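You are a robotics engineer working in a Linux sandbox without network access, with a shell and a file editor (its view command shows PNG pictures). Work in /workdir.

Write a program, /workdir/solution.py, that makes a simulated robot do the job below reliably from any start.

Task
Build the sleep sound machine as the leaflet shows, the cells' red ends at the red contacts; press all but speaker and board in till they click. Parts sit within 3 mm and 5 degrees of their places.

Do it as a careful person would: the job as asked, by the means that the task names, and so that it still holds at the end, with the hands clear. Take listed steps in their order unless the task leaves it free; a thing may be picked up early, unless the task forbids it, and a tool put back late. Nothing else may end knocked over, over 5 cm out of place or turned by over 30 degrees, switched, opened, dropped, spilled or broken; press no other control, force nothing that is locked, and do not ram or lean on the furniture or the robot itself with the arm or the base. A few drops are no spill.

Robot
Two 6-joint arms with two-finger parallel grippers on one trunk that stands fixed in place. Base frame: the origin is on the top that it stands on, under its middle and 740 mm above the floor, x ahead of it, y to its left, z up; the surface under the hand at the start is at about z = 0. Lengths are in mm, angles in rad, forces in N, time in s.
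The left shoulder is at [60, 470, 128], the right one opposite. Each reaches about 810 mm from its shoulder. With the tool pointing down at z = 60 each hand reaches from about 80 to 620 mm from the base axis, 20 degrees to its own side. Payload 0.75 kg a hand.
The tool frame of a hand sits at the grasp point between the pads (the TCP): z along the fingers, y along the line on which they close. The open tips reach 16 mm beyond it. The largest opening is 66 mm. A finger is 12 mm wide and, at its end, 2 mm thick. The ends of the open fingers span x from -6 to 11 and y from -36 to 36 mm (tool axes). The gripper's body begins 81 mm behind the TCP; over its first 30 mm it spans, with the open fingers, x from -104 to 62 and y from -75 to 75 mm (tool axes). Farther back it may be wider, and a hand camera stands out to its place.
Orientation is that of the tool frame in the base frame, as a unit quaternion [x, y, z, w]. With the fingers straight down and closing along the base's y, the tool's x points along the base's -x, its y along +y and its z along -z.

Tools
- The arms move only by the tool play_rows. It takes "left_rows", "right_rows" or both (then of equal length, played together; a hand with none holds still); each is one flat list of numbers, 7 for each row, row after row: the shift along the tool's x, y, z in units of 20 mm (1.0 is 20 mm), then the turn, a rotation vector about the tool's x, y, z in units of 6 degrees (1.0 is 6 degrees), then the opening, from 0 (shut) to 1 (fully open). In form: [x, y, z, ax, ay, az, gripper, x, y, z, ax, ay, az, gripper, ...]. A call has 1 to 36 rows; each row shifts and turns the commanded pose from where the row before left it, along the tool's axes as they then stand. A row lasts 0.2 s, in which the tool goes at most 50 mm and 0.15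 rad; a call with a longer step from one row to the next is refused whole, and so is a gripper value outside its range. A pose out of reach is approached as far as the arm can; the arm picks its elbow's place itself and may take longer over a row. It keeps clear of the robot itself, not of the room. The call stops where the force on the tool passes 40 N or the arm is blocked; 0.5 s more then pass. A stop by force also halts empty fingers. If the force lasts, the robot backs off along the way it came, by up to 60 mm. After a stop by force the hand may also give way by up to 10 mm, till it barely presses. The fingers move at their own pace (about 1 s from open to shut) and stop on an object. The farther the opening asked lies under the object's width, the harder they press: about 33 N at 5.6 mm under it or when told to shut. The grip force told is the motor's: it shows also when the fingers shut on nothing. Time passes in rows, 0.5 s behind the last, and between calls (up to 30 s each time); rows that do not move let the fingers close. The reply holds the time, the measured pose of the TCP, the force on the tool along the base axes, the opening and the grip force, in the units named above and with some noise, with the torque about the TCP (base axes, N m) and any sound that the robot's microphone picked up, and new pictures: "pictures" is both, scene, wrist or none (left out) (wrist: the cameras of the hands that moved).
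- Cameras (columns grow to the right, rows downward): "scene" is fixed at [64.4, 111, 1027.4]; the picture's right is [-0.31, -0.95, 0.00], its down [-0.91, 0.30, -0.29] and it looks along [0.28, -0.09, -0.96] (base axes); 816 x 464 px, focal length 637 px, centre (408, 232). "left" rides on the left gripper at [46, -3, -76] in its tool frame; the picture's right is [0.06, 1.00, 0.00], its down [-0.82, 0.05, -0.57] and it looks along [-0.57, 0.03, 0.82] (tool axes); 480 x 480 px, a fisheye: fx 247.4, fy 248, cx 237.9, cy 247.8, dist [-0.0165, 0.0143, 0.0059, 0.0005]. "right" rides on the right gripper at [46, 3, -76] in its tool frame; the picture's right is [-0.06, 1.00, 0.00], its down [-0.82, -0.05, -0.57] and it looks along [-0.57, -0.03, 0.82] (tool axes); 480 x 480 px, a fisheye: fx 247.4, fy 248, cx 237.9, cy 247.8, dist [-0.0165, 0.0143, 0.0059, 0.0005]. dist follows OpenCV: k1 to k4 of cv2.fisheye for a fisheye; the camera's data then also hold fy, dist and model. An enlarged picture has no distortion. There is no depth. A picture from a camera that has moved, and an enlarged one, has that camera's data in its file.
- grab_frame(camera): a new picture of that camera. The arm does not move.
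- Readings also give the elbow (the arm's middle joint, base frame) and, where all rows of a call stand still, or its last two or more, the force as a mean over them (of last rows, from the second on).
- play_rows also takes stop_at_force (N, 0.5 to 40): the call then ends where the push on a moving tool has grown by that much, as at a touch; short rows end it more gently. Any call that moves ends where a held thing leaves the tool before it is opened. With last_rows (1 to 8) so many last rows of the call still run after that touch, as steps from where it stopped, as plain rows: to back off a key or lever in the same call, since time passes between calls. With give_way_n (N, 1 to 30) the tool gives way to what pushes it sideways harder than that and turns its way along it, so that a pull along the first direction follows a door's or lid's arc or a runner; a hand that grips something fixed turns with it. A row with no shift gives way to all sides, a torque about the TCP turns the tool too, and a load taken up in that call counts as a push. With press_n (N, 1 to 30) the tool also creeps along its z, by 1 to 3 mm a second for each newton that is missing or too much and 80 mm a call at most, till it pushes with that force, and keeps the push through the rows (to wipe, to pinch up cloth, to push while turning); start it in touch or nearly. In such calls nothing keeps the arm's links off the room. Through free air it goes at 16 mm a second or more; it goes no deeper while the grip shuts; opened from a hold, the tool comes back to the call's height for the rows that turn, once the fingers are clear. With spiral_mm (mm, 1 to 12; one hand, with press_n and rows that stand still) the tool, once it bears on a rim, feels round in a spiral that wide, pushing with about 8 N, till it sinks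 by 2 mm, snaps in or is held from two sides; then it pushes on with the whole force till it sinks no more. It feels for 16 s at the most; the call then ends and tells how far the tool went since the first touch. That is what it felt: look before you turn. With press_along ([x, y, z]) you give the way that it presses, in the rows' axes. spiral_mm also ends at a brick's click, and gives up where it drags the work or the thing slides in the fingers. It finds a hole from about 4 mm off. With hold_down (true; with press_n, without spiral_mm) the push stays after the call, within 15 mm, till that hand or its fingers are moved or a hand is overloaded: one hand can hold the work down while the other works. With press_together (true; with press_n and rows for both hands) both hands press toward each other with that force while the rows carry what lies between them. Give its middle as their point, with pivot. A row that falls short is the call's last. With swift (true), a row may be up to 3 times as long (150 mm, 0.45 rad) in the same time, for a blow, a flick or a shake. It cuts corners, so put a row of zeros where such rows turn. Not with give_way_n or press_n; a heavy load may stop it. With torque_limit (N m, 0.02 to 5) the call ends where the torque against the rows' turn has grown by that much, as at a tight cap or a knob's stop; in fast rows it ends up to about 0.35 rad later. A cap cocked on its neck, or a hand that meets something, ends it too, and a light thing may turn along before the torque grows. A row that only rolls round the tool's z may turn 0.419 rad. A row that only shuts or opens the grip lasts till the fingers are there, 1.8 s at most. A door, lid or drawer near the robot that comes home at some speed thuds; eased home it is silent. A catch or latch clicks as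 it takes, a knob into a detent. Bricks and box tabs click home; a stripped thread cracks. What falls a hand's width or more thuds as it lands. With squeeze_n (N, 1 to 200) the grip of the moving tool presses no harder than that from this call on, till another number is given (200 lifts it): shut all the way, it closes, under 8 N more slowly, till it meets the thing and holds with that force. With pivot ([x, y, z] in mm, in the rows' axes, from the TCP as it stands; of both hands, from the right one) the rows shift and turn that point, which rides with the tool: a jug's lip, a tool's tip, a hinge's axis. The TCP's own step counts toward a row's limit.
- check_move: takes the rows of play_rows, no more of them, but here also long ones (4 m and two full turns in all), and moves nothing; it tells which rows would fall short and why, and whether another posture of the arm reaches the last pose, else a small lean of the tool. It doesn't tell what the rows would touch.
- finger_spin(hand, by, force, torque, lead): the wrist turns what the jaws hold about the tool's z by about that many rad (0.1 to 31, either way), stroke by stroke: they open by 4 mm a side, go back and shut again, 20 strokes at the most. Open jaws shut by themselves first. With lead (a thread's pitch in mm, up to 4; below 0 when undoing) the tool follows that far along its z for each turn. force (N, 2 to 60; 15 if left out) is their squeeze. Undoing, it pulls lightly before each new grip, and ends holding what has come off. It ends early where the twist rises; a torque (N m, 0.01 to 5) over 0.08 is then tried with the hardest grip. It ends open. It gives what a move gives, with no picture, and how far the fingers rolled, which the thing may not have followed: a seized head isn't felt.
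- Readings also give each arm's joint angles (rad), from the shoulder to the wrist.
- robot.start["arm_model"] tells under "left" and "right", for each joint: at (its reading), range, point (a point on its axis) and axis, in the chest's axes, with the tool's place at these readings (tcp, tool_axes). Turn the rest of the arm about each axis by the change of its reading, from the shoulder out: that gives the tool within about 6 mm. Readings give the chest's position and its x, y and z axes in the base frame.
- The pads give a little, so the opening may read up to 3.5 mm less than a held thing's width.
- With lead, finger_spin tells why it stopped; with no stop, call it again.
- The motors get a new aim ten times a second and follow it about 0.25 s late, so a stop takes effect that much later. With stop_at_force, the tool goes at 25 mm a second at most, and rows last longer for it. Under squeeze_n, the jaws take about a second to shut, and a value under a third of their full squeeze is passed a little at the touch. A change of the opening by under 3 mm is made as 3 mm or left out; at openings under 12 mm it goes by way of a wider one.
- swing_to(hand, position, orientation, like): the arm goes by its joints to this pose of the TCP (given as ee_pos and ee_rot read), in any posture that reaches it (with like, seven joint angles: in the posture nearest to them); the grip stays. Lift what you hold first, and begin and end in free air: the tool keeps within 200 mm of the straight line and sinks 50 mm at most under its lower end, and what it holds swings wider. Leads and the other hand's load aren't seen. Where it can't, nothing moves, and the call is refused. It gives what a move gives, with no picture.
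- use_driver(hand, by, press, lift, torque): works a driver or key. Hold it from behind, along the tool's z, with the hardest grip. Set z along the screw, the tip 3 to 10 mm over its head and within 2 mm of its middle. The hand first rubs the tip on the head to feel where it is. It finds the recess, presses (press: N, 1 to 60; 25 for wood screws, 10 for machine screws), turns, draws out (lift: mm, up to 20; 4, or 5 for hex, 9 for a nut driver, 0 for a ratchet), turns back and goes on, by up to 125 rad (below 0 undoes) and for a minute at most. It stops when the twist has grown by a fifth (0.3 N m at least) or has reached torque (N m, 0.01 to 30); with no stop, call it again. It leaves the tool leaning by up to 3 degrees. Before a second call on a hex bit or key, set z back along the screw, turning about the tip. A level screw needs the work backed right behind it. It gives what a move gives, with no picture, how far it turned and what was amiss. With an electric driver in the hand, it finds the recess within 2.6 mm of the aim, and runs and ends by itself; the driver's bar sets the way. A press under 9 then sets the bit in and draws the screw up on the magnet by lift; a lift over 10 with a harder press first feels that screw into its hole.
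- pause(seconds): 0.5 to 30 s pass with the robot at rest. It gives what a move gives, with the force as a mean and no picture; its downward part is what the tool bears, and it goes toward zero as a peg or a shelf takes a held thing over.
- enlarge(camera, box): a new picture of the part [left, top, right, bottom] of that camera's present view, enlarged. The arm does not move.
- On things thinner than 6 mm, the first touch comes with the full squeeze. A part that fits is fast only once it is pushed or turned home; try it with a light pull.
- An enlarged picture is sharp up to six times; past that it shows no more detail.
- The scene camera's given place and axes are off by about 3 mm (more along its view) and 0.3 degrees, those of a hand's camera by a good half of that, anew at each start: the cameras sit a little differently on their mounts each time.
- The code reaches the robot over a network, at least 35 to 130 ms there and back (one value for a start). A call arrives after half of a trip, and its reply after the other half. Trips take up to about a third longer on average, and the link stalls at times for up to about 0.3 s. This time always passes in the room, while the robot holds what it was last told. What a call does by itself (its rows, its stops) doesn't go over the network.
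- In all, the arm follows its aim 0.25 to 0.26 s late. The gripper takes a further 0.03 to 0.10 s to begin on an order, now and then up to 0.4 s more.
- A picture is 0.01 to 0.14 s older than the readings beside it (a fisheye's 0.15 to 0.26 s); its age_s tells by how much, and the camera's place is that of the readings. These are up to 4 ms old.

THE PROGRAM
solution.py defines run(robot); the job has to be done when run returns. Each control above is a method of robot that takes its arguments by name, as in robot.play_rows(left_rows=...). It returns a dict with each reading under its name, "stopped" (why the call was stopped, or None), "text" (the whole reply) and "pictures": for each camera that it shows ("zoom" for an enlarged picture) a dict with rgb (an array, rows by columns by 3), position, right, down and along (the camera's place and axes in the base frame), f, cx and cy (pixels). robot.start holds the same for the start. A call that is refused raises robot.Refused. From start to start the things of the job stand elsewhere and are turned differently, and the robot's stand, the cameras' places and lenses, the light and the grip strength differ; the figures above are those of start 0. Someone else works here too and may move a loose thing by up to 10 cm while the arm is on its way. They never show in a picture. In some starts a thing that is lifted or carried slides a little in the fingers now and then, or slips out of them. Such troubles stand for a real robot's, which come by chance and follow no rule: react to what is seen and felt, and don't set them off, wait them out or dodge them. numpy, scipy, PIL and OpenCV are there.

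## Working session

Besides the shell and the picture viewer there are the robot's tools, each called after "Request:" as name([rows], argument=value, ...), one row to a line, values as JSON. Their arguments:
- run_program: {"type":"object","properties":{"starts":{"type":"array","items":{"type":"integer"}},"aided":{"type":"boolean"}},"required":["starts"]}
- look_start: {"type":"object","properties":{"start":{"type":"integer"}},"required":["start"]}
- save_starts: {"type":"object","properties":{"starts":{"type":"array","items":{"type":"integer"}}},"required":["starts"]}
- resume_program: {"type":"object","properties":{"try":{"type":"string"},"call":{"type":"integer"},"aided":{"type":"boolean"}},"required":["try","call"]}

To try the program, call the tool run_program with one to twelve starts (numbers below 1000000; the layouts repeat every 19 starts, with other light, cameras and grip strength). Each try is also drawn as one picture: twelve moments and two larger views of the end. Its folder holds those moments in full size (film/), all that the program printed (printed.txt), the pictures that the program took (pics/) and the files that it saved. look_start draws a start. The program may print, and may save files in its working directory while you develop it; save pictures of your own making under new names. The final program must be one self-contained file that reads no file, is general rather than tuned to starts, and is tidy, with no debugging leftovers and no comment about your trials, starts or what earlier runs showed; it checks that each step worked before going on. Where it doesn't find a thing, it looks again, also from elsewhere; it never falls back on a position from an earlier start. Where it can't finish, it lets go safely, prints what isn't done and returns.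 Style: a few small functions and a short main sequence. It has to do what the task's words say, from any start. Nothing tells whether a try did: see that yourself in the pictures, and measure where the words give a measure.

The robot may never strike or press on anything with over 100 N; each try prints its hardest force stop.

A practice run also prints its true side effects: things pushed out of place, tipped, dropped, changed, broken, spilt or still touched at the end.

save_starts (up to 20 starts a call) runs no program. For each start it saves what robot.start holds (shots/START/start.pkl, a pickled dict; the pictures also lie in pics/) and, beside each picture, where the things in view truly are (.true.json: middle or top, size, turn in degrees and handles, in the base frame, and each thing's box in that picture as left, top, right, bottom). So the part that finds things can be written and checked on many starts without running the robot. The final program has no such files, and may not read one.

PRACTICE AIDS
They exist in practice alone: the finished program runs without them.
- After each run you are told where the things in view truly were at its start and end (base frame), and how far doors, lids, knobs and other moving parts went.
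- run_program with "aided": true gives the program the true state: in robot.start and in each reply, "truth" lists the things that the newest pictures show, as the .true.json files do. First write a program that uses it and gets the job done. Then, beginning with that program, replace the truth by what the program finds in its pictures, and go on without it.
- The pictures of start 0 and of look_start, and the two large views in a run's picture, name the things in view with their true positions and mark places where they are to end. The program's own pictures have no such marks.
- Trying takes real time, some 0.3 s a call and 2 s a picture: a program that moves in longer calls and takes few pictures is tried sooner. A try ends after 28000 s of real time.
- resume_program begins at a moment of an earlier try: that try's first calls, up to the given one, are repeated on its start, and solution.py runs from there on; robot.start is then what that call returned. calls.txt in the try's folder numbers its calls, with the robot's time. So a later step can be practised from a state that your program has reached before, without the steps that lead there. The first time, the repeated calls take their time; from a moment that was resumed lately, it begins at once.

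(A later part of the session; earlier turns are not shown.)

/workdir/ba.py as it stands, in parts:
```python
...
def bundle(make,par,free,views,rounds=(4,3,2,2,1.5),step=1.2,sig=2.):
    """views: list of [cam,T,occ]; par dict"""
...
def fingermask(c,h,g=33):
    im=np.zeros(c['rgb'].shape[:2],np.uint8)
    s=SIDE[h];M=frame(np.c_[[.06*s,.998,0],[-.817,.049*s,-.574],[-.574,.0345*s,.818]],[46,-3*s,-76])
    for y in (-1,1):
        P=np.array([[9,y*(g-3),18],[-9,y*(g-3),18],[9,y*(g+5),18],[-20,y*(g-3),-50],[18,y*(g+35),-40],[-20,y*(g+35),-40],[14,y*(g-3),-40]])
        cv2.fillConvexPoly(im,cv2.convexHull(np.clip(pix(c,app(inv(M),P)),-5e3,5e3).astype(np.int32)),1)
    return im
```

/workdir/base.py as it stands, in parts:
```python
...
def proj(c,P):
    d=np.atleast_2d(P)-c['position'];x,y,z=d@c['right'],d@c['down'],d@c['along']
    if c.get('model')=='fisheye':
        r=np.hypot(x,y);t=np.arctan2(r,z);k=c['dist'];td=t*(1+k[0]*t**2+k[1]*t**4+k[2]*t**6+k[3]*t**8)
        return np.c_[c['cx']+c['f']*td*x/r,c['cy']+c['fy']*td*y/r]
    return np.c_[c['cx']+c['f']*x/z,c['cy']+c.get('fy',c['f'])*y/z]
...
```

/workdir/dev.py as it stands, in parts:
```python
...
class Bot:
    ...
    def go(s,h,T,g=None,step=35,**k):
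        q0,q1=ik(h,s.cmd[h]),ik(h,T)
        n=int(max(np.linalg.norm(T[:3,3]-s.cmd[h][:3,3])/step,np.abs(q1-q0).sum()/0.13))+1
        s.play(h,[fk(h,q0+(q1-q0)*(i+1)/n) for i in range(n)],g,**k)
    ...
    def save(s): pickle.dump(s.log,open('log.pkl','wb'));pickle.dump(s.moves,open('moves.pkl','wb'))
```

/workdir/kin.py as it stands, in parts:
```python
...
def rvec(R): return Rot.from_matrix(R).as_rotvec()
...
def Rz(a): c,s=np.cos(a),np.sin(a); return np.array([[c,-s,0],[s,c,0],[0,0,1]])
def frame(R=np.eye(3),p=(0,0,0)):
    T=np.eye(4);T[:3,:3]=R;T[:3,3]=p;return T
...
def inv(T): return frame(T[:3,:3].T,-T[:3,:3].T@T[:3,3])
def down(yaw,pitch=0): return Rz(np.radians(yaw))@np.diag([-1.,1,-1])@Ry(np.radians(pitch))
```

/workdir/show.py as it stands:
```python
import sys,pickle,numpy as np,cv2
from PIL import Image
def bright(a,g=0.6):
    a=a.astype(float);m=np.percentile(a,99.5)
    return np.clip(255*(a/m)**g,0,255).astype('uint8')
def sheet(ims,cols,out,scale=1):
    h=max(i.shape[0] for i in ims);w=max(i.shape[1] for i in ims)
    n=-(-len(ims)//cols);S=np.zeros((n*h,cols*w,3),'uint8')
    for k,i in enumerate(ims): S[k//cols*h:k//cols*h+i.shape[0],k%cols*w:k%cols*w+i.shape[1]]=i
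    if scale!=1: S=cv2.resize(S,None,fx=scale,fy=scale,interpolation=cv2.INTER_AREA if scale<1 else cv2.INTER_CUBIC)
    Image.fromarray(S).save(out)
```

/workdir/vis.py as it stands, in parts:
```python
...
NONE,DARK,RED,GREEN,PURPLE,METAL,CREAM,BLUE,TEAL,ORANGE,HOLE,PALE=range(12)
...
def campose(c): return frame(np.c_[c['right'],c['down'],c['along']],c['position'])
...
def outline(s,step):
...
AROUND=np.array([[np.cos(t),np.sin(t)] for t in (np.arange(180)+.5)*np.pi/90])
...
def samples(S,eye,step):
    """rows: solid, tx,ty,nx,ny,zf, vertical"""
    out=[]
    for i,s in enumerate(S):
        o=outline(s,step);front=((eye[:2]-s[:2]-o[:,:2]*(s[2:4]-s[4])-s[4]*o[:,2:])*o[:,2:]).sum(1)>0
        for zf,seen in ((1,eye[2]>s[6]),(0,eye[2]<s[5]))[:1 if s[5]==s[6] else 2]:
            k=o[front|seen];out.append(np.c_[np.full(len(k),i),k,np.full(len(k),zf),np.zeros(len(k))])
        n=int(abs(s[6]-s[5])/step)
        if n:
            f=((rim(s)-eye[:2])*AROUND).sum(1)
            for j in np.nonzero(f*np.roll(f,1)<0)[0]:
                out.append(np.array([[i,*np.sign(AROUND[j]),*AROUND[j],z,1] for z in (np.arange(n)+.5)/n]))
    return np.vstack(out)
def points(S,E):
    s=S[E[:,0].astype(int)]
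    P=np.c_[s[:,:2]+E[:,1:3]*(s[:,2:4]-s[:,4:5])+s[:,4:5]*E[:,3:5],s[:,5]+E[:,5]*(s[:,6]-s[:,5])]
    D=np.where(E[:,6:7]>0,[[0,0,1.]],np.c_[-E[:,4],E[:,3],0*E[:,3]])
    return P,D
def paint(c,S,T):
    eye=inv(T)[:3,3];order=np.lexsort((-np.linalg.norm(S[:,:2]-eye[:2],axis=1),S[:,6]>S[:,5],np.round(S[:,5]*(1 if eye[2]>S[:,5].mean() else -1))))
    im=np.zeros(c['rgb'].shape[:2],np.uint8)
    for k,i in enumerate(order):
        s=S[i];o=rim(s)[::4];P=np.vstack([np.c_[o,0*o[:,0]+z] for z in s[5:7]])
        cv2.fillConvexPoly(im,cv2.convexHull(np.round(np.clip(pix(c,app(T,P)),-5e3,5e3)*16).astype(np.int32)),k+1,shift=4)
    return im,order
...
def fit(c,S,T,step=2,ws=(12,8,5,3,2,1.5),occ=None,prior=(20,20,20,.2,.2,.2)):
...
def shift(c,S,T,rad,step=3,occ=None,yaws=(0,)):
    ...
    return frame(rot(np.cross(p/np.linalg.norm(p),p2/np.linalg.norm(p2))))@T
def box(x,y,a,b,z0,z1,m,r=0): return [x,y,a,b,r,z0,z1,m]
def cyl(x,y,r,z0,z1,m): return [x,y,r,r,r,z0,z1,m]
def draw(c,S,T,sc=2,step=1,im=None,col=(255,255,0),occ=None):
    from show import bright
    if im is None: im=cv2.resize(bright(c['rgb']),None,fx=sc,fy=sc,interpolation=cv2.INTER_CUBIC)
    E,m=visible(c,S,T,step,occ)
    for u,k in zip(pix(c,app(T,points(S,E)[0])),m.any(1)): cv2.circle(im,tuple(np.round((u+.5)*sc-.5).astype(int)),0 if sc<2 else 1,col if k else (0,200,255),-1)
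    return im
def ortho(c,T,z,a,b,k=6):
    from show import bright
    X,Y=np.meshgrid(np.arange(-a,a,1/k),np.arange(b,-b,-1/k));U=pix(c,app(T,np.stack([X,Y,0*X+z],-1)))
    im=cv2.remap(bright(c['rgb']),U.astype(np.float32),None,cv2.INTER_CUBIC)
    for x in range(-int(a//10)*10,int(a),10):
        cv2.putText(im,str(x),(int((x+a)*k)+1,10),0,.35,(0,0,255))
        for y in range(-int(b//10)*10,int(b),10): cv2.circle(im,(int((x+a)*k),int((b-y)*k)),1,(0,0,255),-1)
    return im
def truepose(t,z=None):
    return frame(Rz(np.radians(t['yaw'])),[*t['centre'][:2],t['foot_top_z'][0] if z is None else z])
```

View /tmp/a.png

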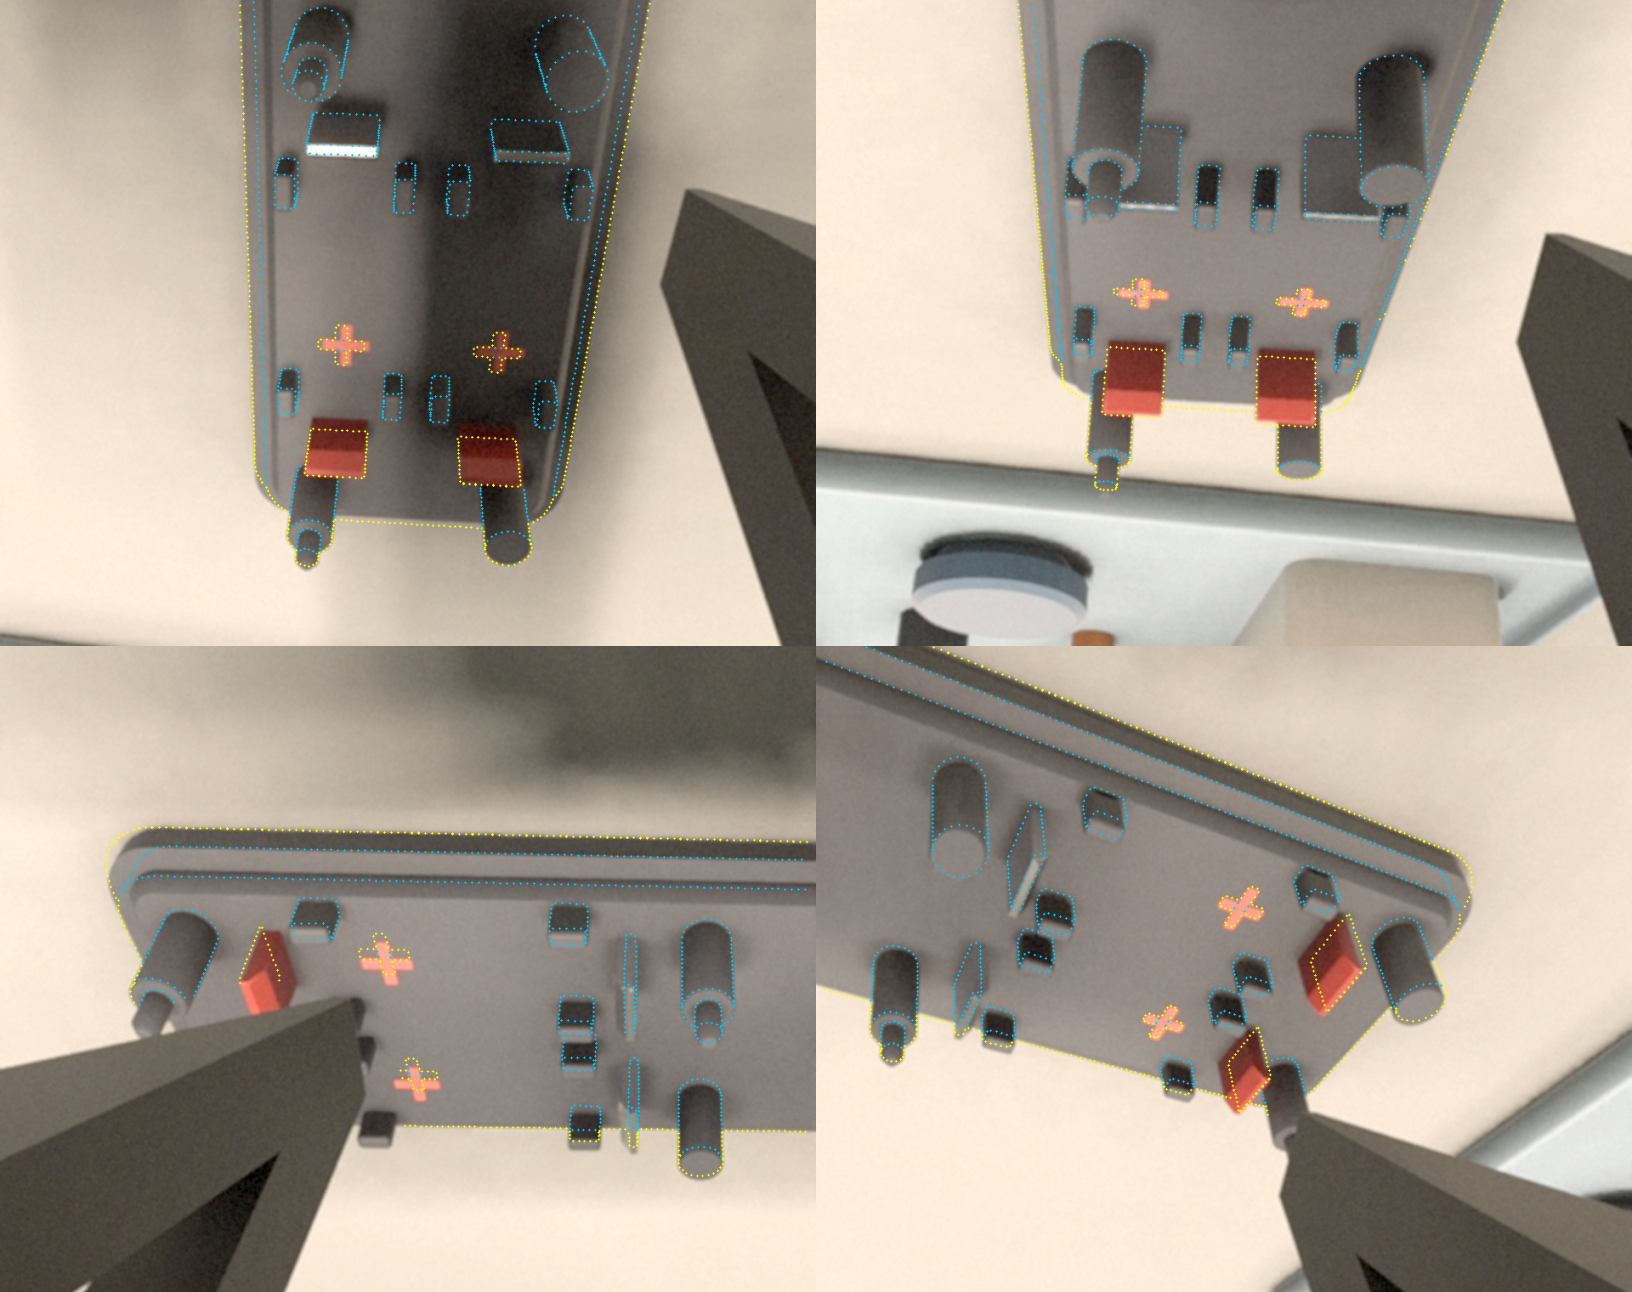

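```bash
cd /workdir; cat > solution.py <<'E'
import sys; sys.path.insert(0,'/workdir')
from dev import *
def run(robot):
    b=Bot(robot)
    b.go('right',frame(down(0),[380,-420,260]));b.go('left',frame(down(0),[400,420,260]))
    f=robot.grab_frame(camera='scene');c=f['pictures']['scene']
    for t in f['truth']:
        if 'tray' in t['name'] or 'leaf' in t['name'] or 'cell' in t['name']: continue
        P=np.array(t['centre']);u=proj(c,P)[0];w=c['f']*(max(t['size'])/2+8)/np.linalg.norm(P-c['position'])
        for cam,uu,ww in [(c,u,w)]:
            try: z=robot.enlarge(camera='scene',box=[int(max(0,u[0]-w)),int(max(0,u[1]-w*.8)),int(min(816,u[0]+w)),int(min(464,u[1]+w*.8))])
            except robot.Refused as e: print(e);continue
            b.log.append(dict(name=t['name'],h='scene',zoom=z['pictures']['zoom'],t=t))
    b.save()
E
```

```text
(no output)
```

Request:
run_program(starts=[3,12,10,17], aided=true)

```text
start 3: the program ran to its end; ended at 11 s after 12 calls; force stops 0; side effects: none; picture: runs/006_start3/film.png
truly, at the start (base frame, mm): sound machine chassis middle [288.0, 6.0, 17.0], turned -46.0 degrees; small speaker middle [224.0, 241.0, 19.0], turned -94.0 degrees; circuit board middle [347.0, 197.0, 24.0], turned -38.0 degrees; lithium cell middle [209.0, 348.0, 11.0], turned -94.0 degrees; lithium cell middle [254.0, 345.0, 11.0], turned 86.0 degrees; sound machine cover middle [324.0, -234.0, 25.0], turned -104.0 degrees; speaker grille middle [237.0, -156.0, 12.0], turned -104.0 degrees; sound cartridge middle [246.0, -276.0, 23.0], turned -104.0 degrees; power button middle [252.0, -221.0, 11.0], turned -104.0 degrees; control knob middle [205.0, -205.0, 12.0], turned -104.0 degrees; control knob middle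 [163.0, -251.0, 12.0], turned -121.0 degrees; cover tray middle [268.0, -220.0, 6.0], turned -104.0 degrees; leaflet middle [533.0, 27.0, 133.0], turned -87.0 degrees; cell tray middle [275.0, 290.0, 7.0], turned -94.0 degrees
truly, at the end (base frame, mm): sound machine chassis middle [288.0, 6.0, 17.0], turned -46.0 degrees; small speaker middle [224.0, 241.0, 19.0], turned -94.0 degrees; circuit board middle [347.0, 197.0, 24.0], turned -38.0 degrees; lithium cell middle [209.0, 348.0, 11.0], turned -94.0 degrees; lithium cell middle [254.0, 345.0, 11.0], turned 86.0 degrees; sound machine cover middle [324.0, -234.0, 25.0], turned -104.0 degrees; speaker grille middle [237.0, -156.0, 12.0], turned -104.0 degrees; sound cartridge middle [246.0, -276.0, 23.0], turned -104.0 degrees; power button middle [252.0, -221.0, 11.0], turned -104.0 degrees; control knob middle [205.0, -205.0, 12.0], turned -104.0 degrees; control knob middle [163.0, -251.0, 12.0], turned -121.0 degrees; cell tray middle [275.0, 290.0, 7.0], turned -94.0 degrees; cover tray middle [268.0, -220.0, 6.0], turned -104.0 degrees

start 12: the program ran to its end; ended at 10 s after 12 calls; force stops 0; side effects: none; picture: runs/006_start12/film.png
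truly, at the start (base frame, mm): sound machine chassis middle [359.0, -14.0, 17.0], turned -8.0 degrees; small speaker middle [284.0, 202.0, 19.0], turned -84.0 degrees; circuit board middle [382.0, 270.0, 28.0], turned -57.0 degrees; lithium cell middle [251.0, 304.0, 11.0], turned -84.0 degrees; lithium cell middle [296.0, 309.0, 11.0], turned 96.0 degrees; sound machine cover middle [378.0, -265.0, 25.0], turned -90.0 degrees; speaker grille middle [275.0, -210.0, 12.0], turned -90.0 degrees; sound cartridge middle [312.0, -325.0, 23.0], turned -90.0 degrees; power button middle [305.0, -270.0, 11.0], turned -90.0 degrees; control knob middle [255.0, -265.0, 12.0], turned -90.0 degrees; control knob middle [180.0, -330.0, 8.0], turned -178.0 degrees; cover tray middle [320.0, -265.0, 6.0], turned -90.0 degrees; leaflet middle [577.0, -91.0, 133.0], turned -93.0 degrees; cell tray middle [327.0, 259.0, 7.0], turned -84.0 degrees
truly, at the end (base frame, mm): sound machine chassis middle [359.0, -14.0, 17.0], turned -8.0 degrees; small speaker middle [284.0, 202.0, 19.0], turned -84.0 degrees; circuit board middle [382.0, 270.0, 28.0], turned -57.0 degrees; lithium cell middle [251.0, 304.0, 11.0], turned -84.0 degrees; lithium cell middle [296.0, 309.0, 11.0], turned 96.0 degrees; sound machine cover middle [378.0, -265.0, 25.0], turned -90.0 degrees; speaker grille middle [275.0, -210.0, 12.0], turned -90.0 degrees; sound cartridge middle [312.0, -325.0, 23.0], turned -90.0 degrees; power button middle [305.0, -270.0, 11.0], turned -90.0 degrees; control knob middle [255.0, -265.0, 12.0], turned -90.0 degrees; control knob middle [180.0, -330.0, 8.0], turned -178.0 degrees; cover tray middle [320.0, -265.0, 6.0], turned -90.0 degrees; cell tray middle [327.0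, 259.0, 7.0], turned -84.0 degrees; leaflet middle [577.0, -91.0, 133.0], turned -93.0 degrees

start 10: the program ran to its end; ended at 8 s after 12 calls; force stops 0; side effects: none; picture: runs/006_start10/film.png
truly, at the start (base frame, mm): sound machine chassis middle [351.0, 25.0, 17.0], turned 164.0 degrees; small speaker middle [282.0, 153.0, 19.0], turned -87.0 degrees; circuit board middle [389.0, 132.0, 22.0], turned 13.0 degrees; lithium cell middle [255.0, 256.0, 11.0], turned -87.0 degrees; lithium cell middle [300.0, 259.0, 11.0], turned 93.0 degrees; sound machine cover middle [378.0, -265.0, 25.0], turned -90.0 degrees; speaker grille middle [275.0, -210.0, 12.0], turned -90.0 degrees; sound cartridge middle [312.0, -325.0, 23.0], turned -90.0 degrees; power button middle [305.0, -270.0, 11.0], turned -90.0 degrees; control knob middle [255.0, -265.0, 12.0], turned -90.0 degrees; control knob middle [253.0, -344.0, 12.0], turned -66.0 degrees; cell tray middle [327.0, 207.0, 7.0], turned -87.0 degrees; leaflet middle [581.0, 81.0, 133.0], turned -92.0 degrees; cover tray middle [320.0, -265.0, 6.0], turned -90.0 degrees
truly, at the end (base frame, mm): sound machine chassis middle [351.0, 25.0, 17.0], turned 164.0 degrees; small speaker middle [282.0, 153.0, 19.0], turned -87.0 degrees; circuit board middle [389.0, 132.0, 22.0], turned 13.0 degrees; lithium cell middle [255.0, 256.0, 11.0], turned -87.0 degrees; lithium cell middle [300.0, 259.0, 11.0], turned 93.0 degrees; sound machine cover middle [378.0, -265.0, 25.0], turned -90.0 degrees; speaker grille middle [275.0, -210.0, 12.0], turned -90.0 degrees; sound cartridge middle [312.0, -325.0, 23.0], turned -90.0 degrees; power button middle [305.0, -270.0, 11.0], turned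 -90.0 degrees; control knob middle [255.0, -265.0, 12.0], turned -90.0 degrees; control knob middle [253.0, -344.0, 12.0], turned -66.0 degrees; cover tray middle [320.0, -265.0, 6.0], turned -90.0 degrees; cell tray middle [327.0, 207.0, 7.0], turned -87.0 degrees; leaflet middle [581.0, 81.0, 133.0], turned -92.0 degrees

start 17: the program ran to its end; ended at 9 s after 12 calls; force stops 0; side effects: none; picture: runs/006_start17/film.png
truly, at the start (base frame, mm): sound machine chassis middle [276.0, 13.0, 17.0], turned -160.0 degrees; small speaker middle [224.0, 254.0, 19.0], turned -97.0 degrees; circuit board middle [288.0, 175.0, 23.0], turned 74.0 degrees; lithium cell middle [216.0, 361.0, 11.0], turned -97.0 degrees; lithium cell middle [261.0, 355.0, 11.0], turned 83.0 degrees; sound machine cover middle [328.0, -215.0, 25.0], turned -90.0 degrees; speaker grille middle [225.0, -160.0, 12.0], turned -90.0 degrees; sound cartridge middle [262.0, -275.0, 23.0], turned -90.0 degrees; power button middle [255.0, -220.0, 11.0], turned -90.0 degrees; control knob middle [205.0, -215.0, 12.0], turned -90.0 degrees; control knob middle [179.0, -254.0, 12.0], turned -56.0 degrees; cover tray middle [270.0, -215.0, 6.0], turned -90.0 degrees; cell tray middle [279.0, 299.0, 7.0], turned -97.0 degrees; leaflet middle [528.0, -74.0, 133.0], turned -93.0 degrees
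truly, at the end (base frame, mm): sound machine chassis middle [276.0, 13.0, 17.0], turned -160.0 degrees; small speaker middle [224.0, 254.0, 19.0], turned -97.0 degrees; circuit board middle [288.0, 175.0, 23.0], turned 74.0 degrees; lithium cell middle [216.0, 361.0, 11.0], turned -97.0 degrees; lithium cell middle [261.0, 355.0, 11.0], turned 83.0 degrees; sound machine cover middle [328.0, -215.0, 25.0], turned -90.0 degrees; speaker grille middle [225.0, -160.0, 12.0], turned -90.0 degrees; sound cartridge middle [262.0, -275.0, 23.0], turned -90.0 degrees; power button middle [255.0, -220.0, 11.0], turned -90.0 degrees; control knob middle [205.0, -215.0, 12.0], turned -90.0 degrees; control knob middle [179.0, -254.0, 12.0], turned -56.0 degrees; cell tray middle [279.0, 299.0, 7.0], turned -97.0 degrees; cover tray middle [270.0, -215.0, 6.0], turned -90.0 degrees; leaflet middle [528.0, -74.0, 133.0], turned -93.0 degrees
```

```bash
cd /workdir; python3 -c "
from show import *
import glob
L=sum([pickle.load(open(f,'rb')) for f in sorted(glob.glob('runs/00[6-9]_*/log.pkl'))],[])
print([(i,l['name'],int(l['zoom']['f'])) for i,l in enumerate(L)])
sheet([bright(l['zoom']['rgb']) for l in L if 'chassis' in l['name']],2,'/tmp/a.png')"
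```

```text
[(0, 'sound machine chassis', 3360), (1, 'small speaker', 9858), (2, 'circuit board', 5580), (3, 'sound machine cover', 3479), (4, 'speaker grille', 9242), (5, 'sound cartridge', 10198), (6, 'power button', 10198), (7, 'control knob', 10198), (8, 'control knob', 10198), (9, 'sound machine chassis', 3060), (10, 'small speaker', 9285), (11, 'circuit board', 6262), (12, 'sound machine cover', 2362), (13, 'speaker grille', 6732), (14, 'sound cartridge', 7086), (15, 'power button', 9285), (16, 'control knob', 9285), (17, 'control knob', 9285), (18, 'sound machine chassis', 3180), (19, 'small speaker', 9858), (20, 'circuit board', 5580), (21, 'sound machine cover', 3018), (22, 'speaker grille', 7993), (23, 'sound cartridge', 9540), (24, 'power button', 10198), (25, 'control knob', 10198), (26, 'control knob', 10198), (27, 'sound machine chassis', 3018), (28, 'small speaker', 10198), (29, 'circuit board', 5799), (30, 'sound machine cover', 2688), (31, 'speaker grille', 7213), (32, 'sound cartridge', 8215), (33, 'power button', 10198), (34, 'control knob', 10198), (35, 'control knob', 10198)]
```

View /tmp/a.png

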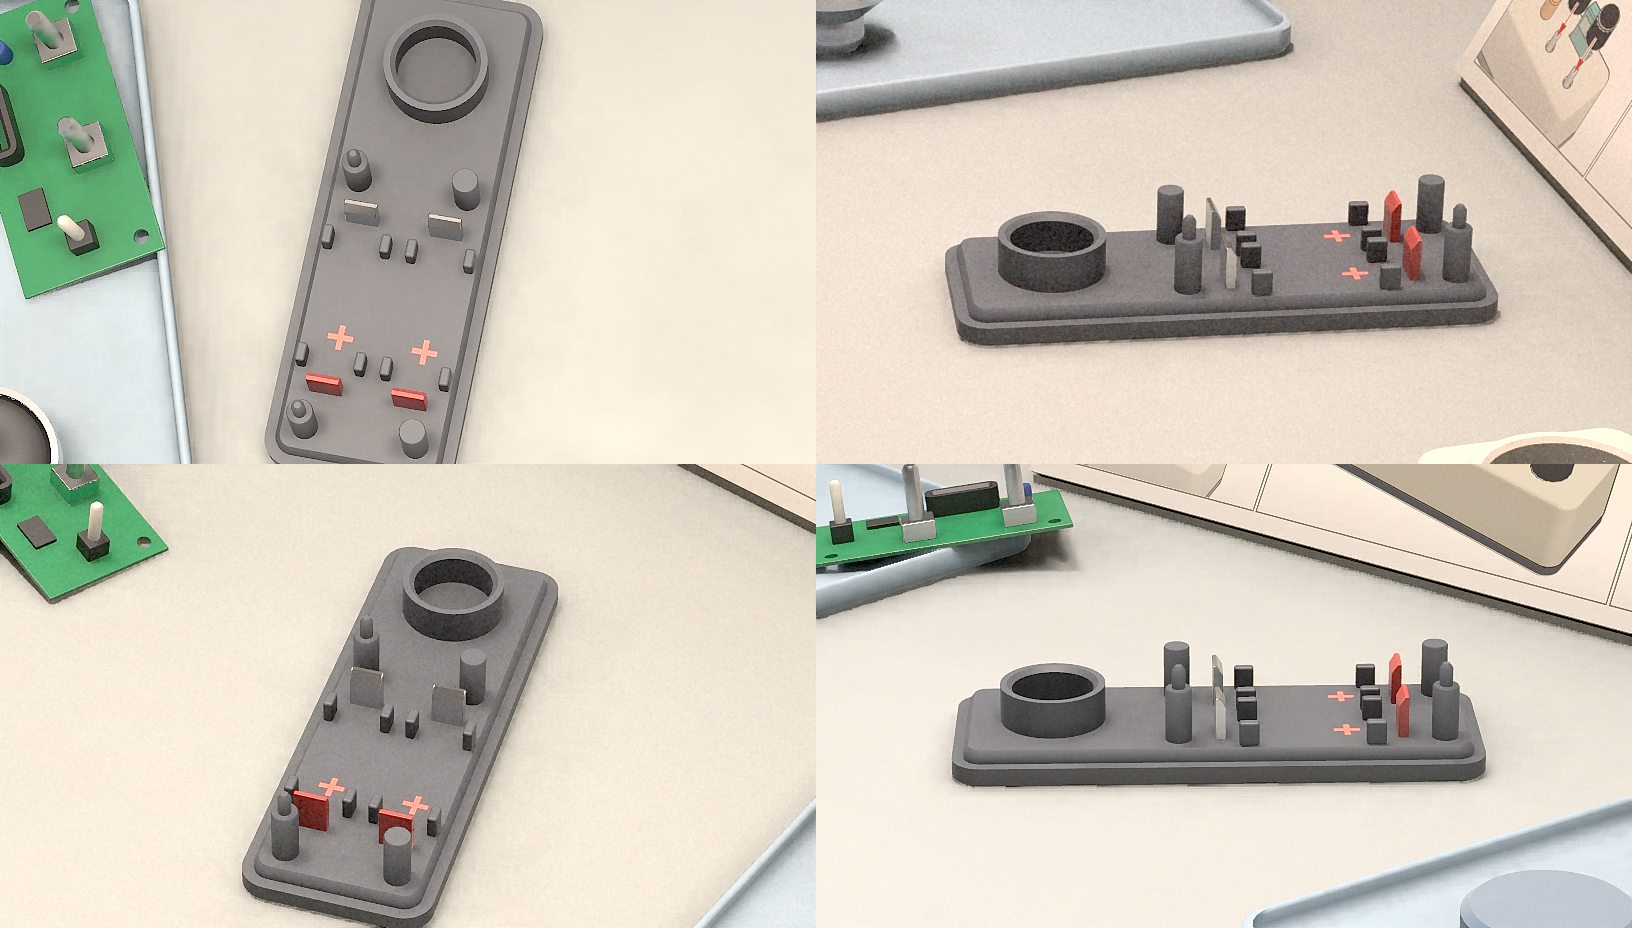

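```bash
cd /workdir; cat >> ba.py <<'E'
import glob,pickle
from show import *
np.set_printoptions(suppress=True,precision=2,linewidth=200)
SC=sum([pickle.load(open(f,'rb')) for f in sorted(glob.glob('runs/006_*/log.pkl'))],[])
WR=pickle.load(open('runs/005_start14/log.pkl','rb'))
def sviews(name,S,rad=40,z=None,pre=np.eye(4)):
    V=[]
    for l in SC:
        if name not in l['name']: continue
        c=l['zoom'];T=shift(c,S,inv(campose(c))@truepose(l['t'],z)@pre,rad);V.append([c,T,None,(2,2,2,.001,.001,.005)])
    return V
def wviews(name,S,rad=60,z=None,pre=np.eye(4),yaws=(0,2,4,6),key=None):
    V=[]
    for l in WR:
        if l['name']!=name: continue
        c=l['zoom'];t=[t for t in l['truth'] if (key or name) in t['name']][0];occ=fingermask(c,l['h'])
        V.append([c,shift(c,S,inv(campose(c))@truepose(t,z)@pre,rad,occ=occ,yaws=yaws),occ])
    return V
E
cat > t1.py <<'E'
from ba import *
def make(r0,h0,a1,b1,r1,h1,cf,rx,ro,ri,rh,p0,p1,py,pr,ph,pinr,pinh,c0,c1,cy,cw,ct,ch,cw0,ct0,ch0,k0,k1,ki,ko,ka,kb,kh,xx,xl,xw):
    S=[box(0,0,80,29,0,h0,DARK,r0),box(0,0,a1,b1,h0,h1-cf,DARK,r1),cyl(rx,0,ro,h1,rh,DARK),cyl(rx,0,ri,rh,rh,DARK)]
    for s in(-1,1):
        S+=[cyl(x,s*py,pr,h1,ph,DARK) for x in(p0,p1)]
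        S+=[box(c1,s*cy,ct,cw,h1,ch,RED),box(c0,s*cy,ct0,cw0,h1,ch0,DARK),box(xx,s*cy,xl,xw,h1,h1,RED),box(xx,s*cy,xw,xl,h1,h1,RED)]
        S+=[box(x,s*y,ka,kb,h1,kh,DARK) for x in(k0,k1) for y in(ki,ko)]
    S+=[cyl(x,-py,pinr,ph,pinh,DARK) for x in(p0,p1)]
    return np.array(S,float)
par=dict(r0=8,h0=5,a1=77,b1=26,r1=5,h1=10,cf=1,rx=-50,ro=16,ri=13,rh=21,p0=-12,p1=68,py=17,pr=4,ph=27,pinr=2,pinh=33,c0=0,c1=55.5,cy=13,cw=5,ct=1,ch=22,cw0=5,ct0=1,ch0=22,k0=8.5,k1=47,ki=4,ko=22,ka=2.7,kb=1.4,kh=16,xx=39,xl=4,xw=.9)
S=make(**par);V=sviews('chassis',S)
par=bundle(make,par,list(par),V,(8,6,5,4,4,3,3,2,2,2));S=make(**par)
W=wviews('chassis',S)
for v in W: v[1]=fit(v[0],S,v[1],occ=v[2])[0]
par=bundle(make,par,list(par),V+W,(3,3,2,2,2));S=make(**par)
for c,T,occ in W:
    e=campose(c)@T@inv(frame(Rz(np.radians(-91))));print((campose(c)@T)[:3,3],np.degrees(rvec(e[:3,:3])))
sheet([draw(v[0],S,v[1],2,occ=v[2])[300:720] for v in [V[1],V[3]]],1,'/tmp/a.png')
E
python3 t1.py
```

```text
rms 0.18796343158643947 w 0.5966385258258707
r0=9.00(0.05), h0=5.58(0.01), a1=76.60(0.01), b1=25.57(0.01), r1=5.86(0.06), h1=9.63(0.02), cf=4.00(0.01), rx=-50.01(0.01), ro=15.99(0.01), ri=11.89(0.03), rh=21.05(0.02), p0=-12.02(0.01), p1=67.99(0.02), py=16.99(0.01), pr=3.97(0.01), ph=26.07(0.02), pinr=1.99(0.01), pinh=31.67(0.05), c0=0.58(0.01), c1=56.35(0.02), cy=12.99(0.02), cw=4.86(0.04), ct=0.65(0.01), ch=22.38(0.03), cw0=4.96(0.02), ct0=1.43(0.01), ch0=22.10(0.05), k0=8.99(0.02), k1=47.00(0.02), ki=3.99(0.01), ko=21.99(0.01), ka=2.85(0.01), kb=1.33(0.01), kh=16.73(0.02), xx=38.84(0.02), xl=3.91(0.04), xw=0.88(0.02)
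rms 0.21731926952199299 w 0.48764758018232274
r0=9.16(0.03), h0=5.56(0.01), a1=76.56(0.01), b1=25.55(0.01), r1=5.75(0.04), h1=9.66(0.01), cf=4.03(0.01), rx=-50.00(0.01), ro=15.99(0.01), ri=11.93(0.02), rh=21.03(0.02), p0=-12.00(0.01), p1=68.01(0.01), py=17.00(0.01), pr=3.93(0.00), ph=26.07(0.02), pinr=1.98(0.01), pinh=31.36(0.04), c0=0.56(0.01), c1=56.33(0.01), cy=13.00(0.01), cw=4.97(0.02), ct=0.69(0.01), ch=22.47(0.02), cw0=4.93(0.01), ct0=1.46(0.01), ch0=22.11(0.03), k0=9.00(0.01), k1=47.02(0.01), ki=3.99(0.01), ko=21.95(0.01), ka=2.80(0.01), kb=1.34(0.01), kh=16.69(0.02), xx=38.89(0.01), xl=3.95(0.02), xw=0.96(0.01)
[340.07  14.09  -1.66] [ 0.68 -3.56  4.18]
[335.76  17.32  -3.68] [ 1.13 -1.28  3.52]
[338.54  14.67  -0.85] [ 0.33 -3.    4.2 ]
[333.65   6.96   5.42] [-2.35 -2.85  2.32]
[336.01  15.12  -1.67] [ 0.6  -2.13  3.84]
[337.39  12.54  -0.71] [-0.27 -4.14  4.56]
[338.73  17.3   -9.03] [ 2.61 -2.94  4.21]
[336.07  14.24  -0.98] [ 0.48 -3.41  3.83]
[332.31  18.13  -3.53] [ 1.26 -0.98  3.12]
[333.24   9.1    4.41] [-1.83 -2.76  2.62]
[335.35  16.57  -6.82] [ 2.43 -2.84  4.29]
```

View /tmp/a.png

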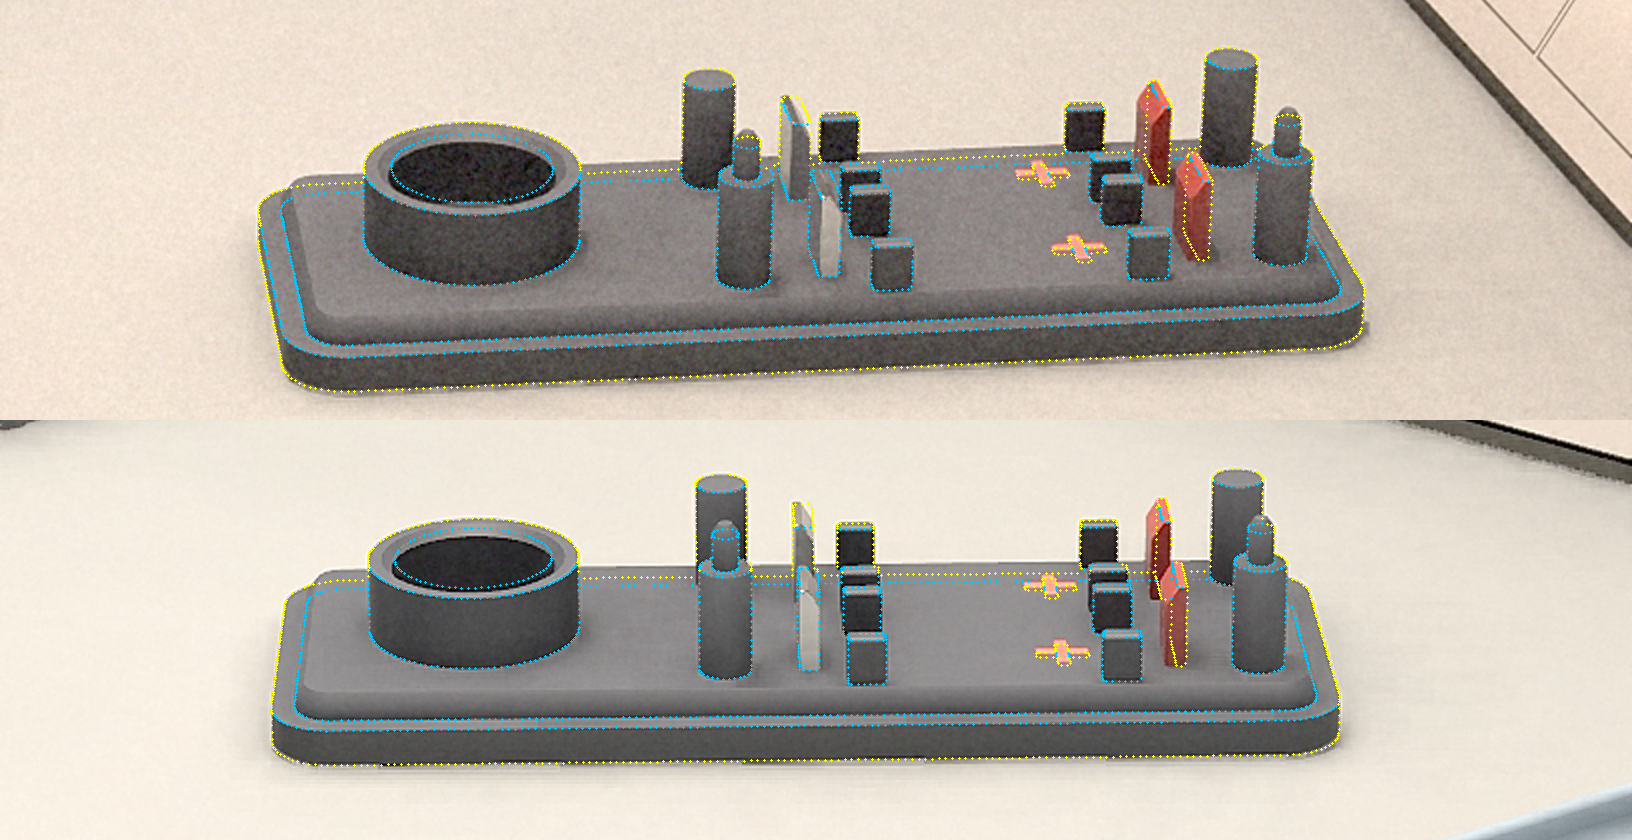

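```bash
cd /workdir; python3 - <<'E'
import re
s=open('vis.py').read()
s=s.replace('''        o=outline(s,step);front=((eye[:2]-s[:2]-o[:,:2]*(s[2:4]-s[4])-s[4]*o[:,2:])*o[:,2:]).sum(1)>0
        for zf,seen in ((1,eye[2]>s[6]),(0,eye[2]<s[5]))[:1 if s[5]==s[6] else 2]:
            k=o[front|seen];out.append(np.c_[np.full(len(k),i),k,np.full(len(k),zf),np.zeros(len(k))])
        n=int(abs(s[6]-s[5])/step)''','''        o=outline(s,step);f=((eye[:2]-s[:2]-o[:,:2]*(s[2:4]-s[4])-s[4]*o[:,2:])*o[:,2:]).sum(1)
        rims=[(1,1,(f+s[8]+eye[2]-s[6]>0 if s[8] else f>0)|(eye[2]>s[6]))]
        if s[6]>s[5]: rims.append((0,0,(f>0)|(eye[2]<s[5])))
        if s[8]: rims.append((1,0,(f>0)|(f+s[8]+eye[2]-s[6]>0)))
        for zf,top,seen in rims:
            k=o[seen];out.append(np.c_[np.full(len(k),i),k,np.tile([zf,0,top],(len(k),1))])
        n=int(abs(s[6]-s[5]-s[8])/step)''')
s=s.replace("*AROUND[j],z,1] for","*AROUND[j],z,1,0] for")
s=s.replace("+s[:,4:5]*E[:,3:5],s[:,5]+E[:,5]*(s[:,6]-s[:,5])]","+(s[:,4:5]-s[:,8:9]*E[:,7:8])*E[:,3:5],s[:,5]+E[:,5]*(s[:,6]-s[:,8]-s[:,5])+s[:,8]*E[:,7]]")
s=s.replace("P=np.vstack([np.c_[o,0*o[:,0]+z] for z in s[5:7]])","P=np.vstack([np.c_[o-k*AROUND[::4],0*o[:,0]+z] for z,k in((s[5],0),(s[6]-s[8],0),(s[6],s[8]))])")
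s=s.replace("def box(x,y,a,b,z0,z1,m,r=0): return [x,y,a,b,r,z0,z1,m]","def box(x,y,a,b,z0,z1,m,r=0,c=0): return [x,y,a,b,r,z0,z1,m,c]")
s=s.replace("def cyl(x,y,r,z0,z1,m): return [x,y,r,r,r,z0,z1,m]","def cyl(x,y,r,z0,z1,m,c=0): return [x,y,r,r,r,z0,z1,m,c]")
open('vis.py','w').write(s)
E
cat > t2.py <<'E'
from ba import *
ims=[]
for n in('speaker gr','small speaker','cartridge','button','knob'):
    for l in [l for l in SC if n in l['name']][-3 if n!='knob' else -6::2 if n!='knob' else 4]: ims.append(bright(l['zoom']['rgb'])[:,160:660])
sheet(ims,5,'/tmp/a.png',0.75)
B=np.array([box(0,0,46,23,0,1.6,GREEN)],float);C=np.array([box(0,0,80,29,0,38,CREAM,9)],float)
L=pickle.load(open('runs/003_start15/log.pkl','rb'));c=L[5]['zoom']
T=shift(c,B,inv(campose(c))@frame(Rz(np.radians(-70)),[344,248,8]),60,yaws=(-4,0,4));T=fit(c,B,T,ws=(20,12,8,5,3,2))[0]
c2=[l for l in SC if 'cover' in l['name']][0];T2=shift(c2['zoom'],C,inv(campose(c2['zoom']))@truepose(c2['t']),30)
sheet([ortho(c,T,1.6,50,27,7),ortho(c2['zoom'],T2,38,85,33,6)],2,'/tmp/b.png')
E
python3 t2.py
```

```text
(no output)
```

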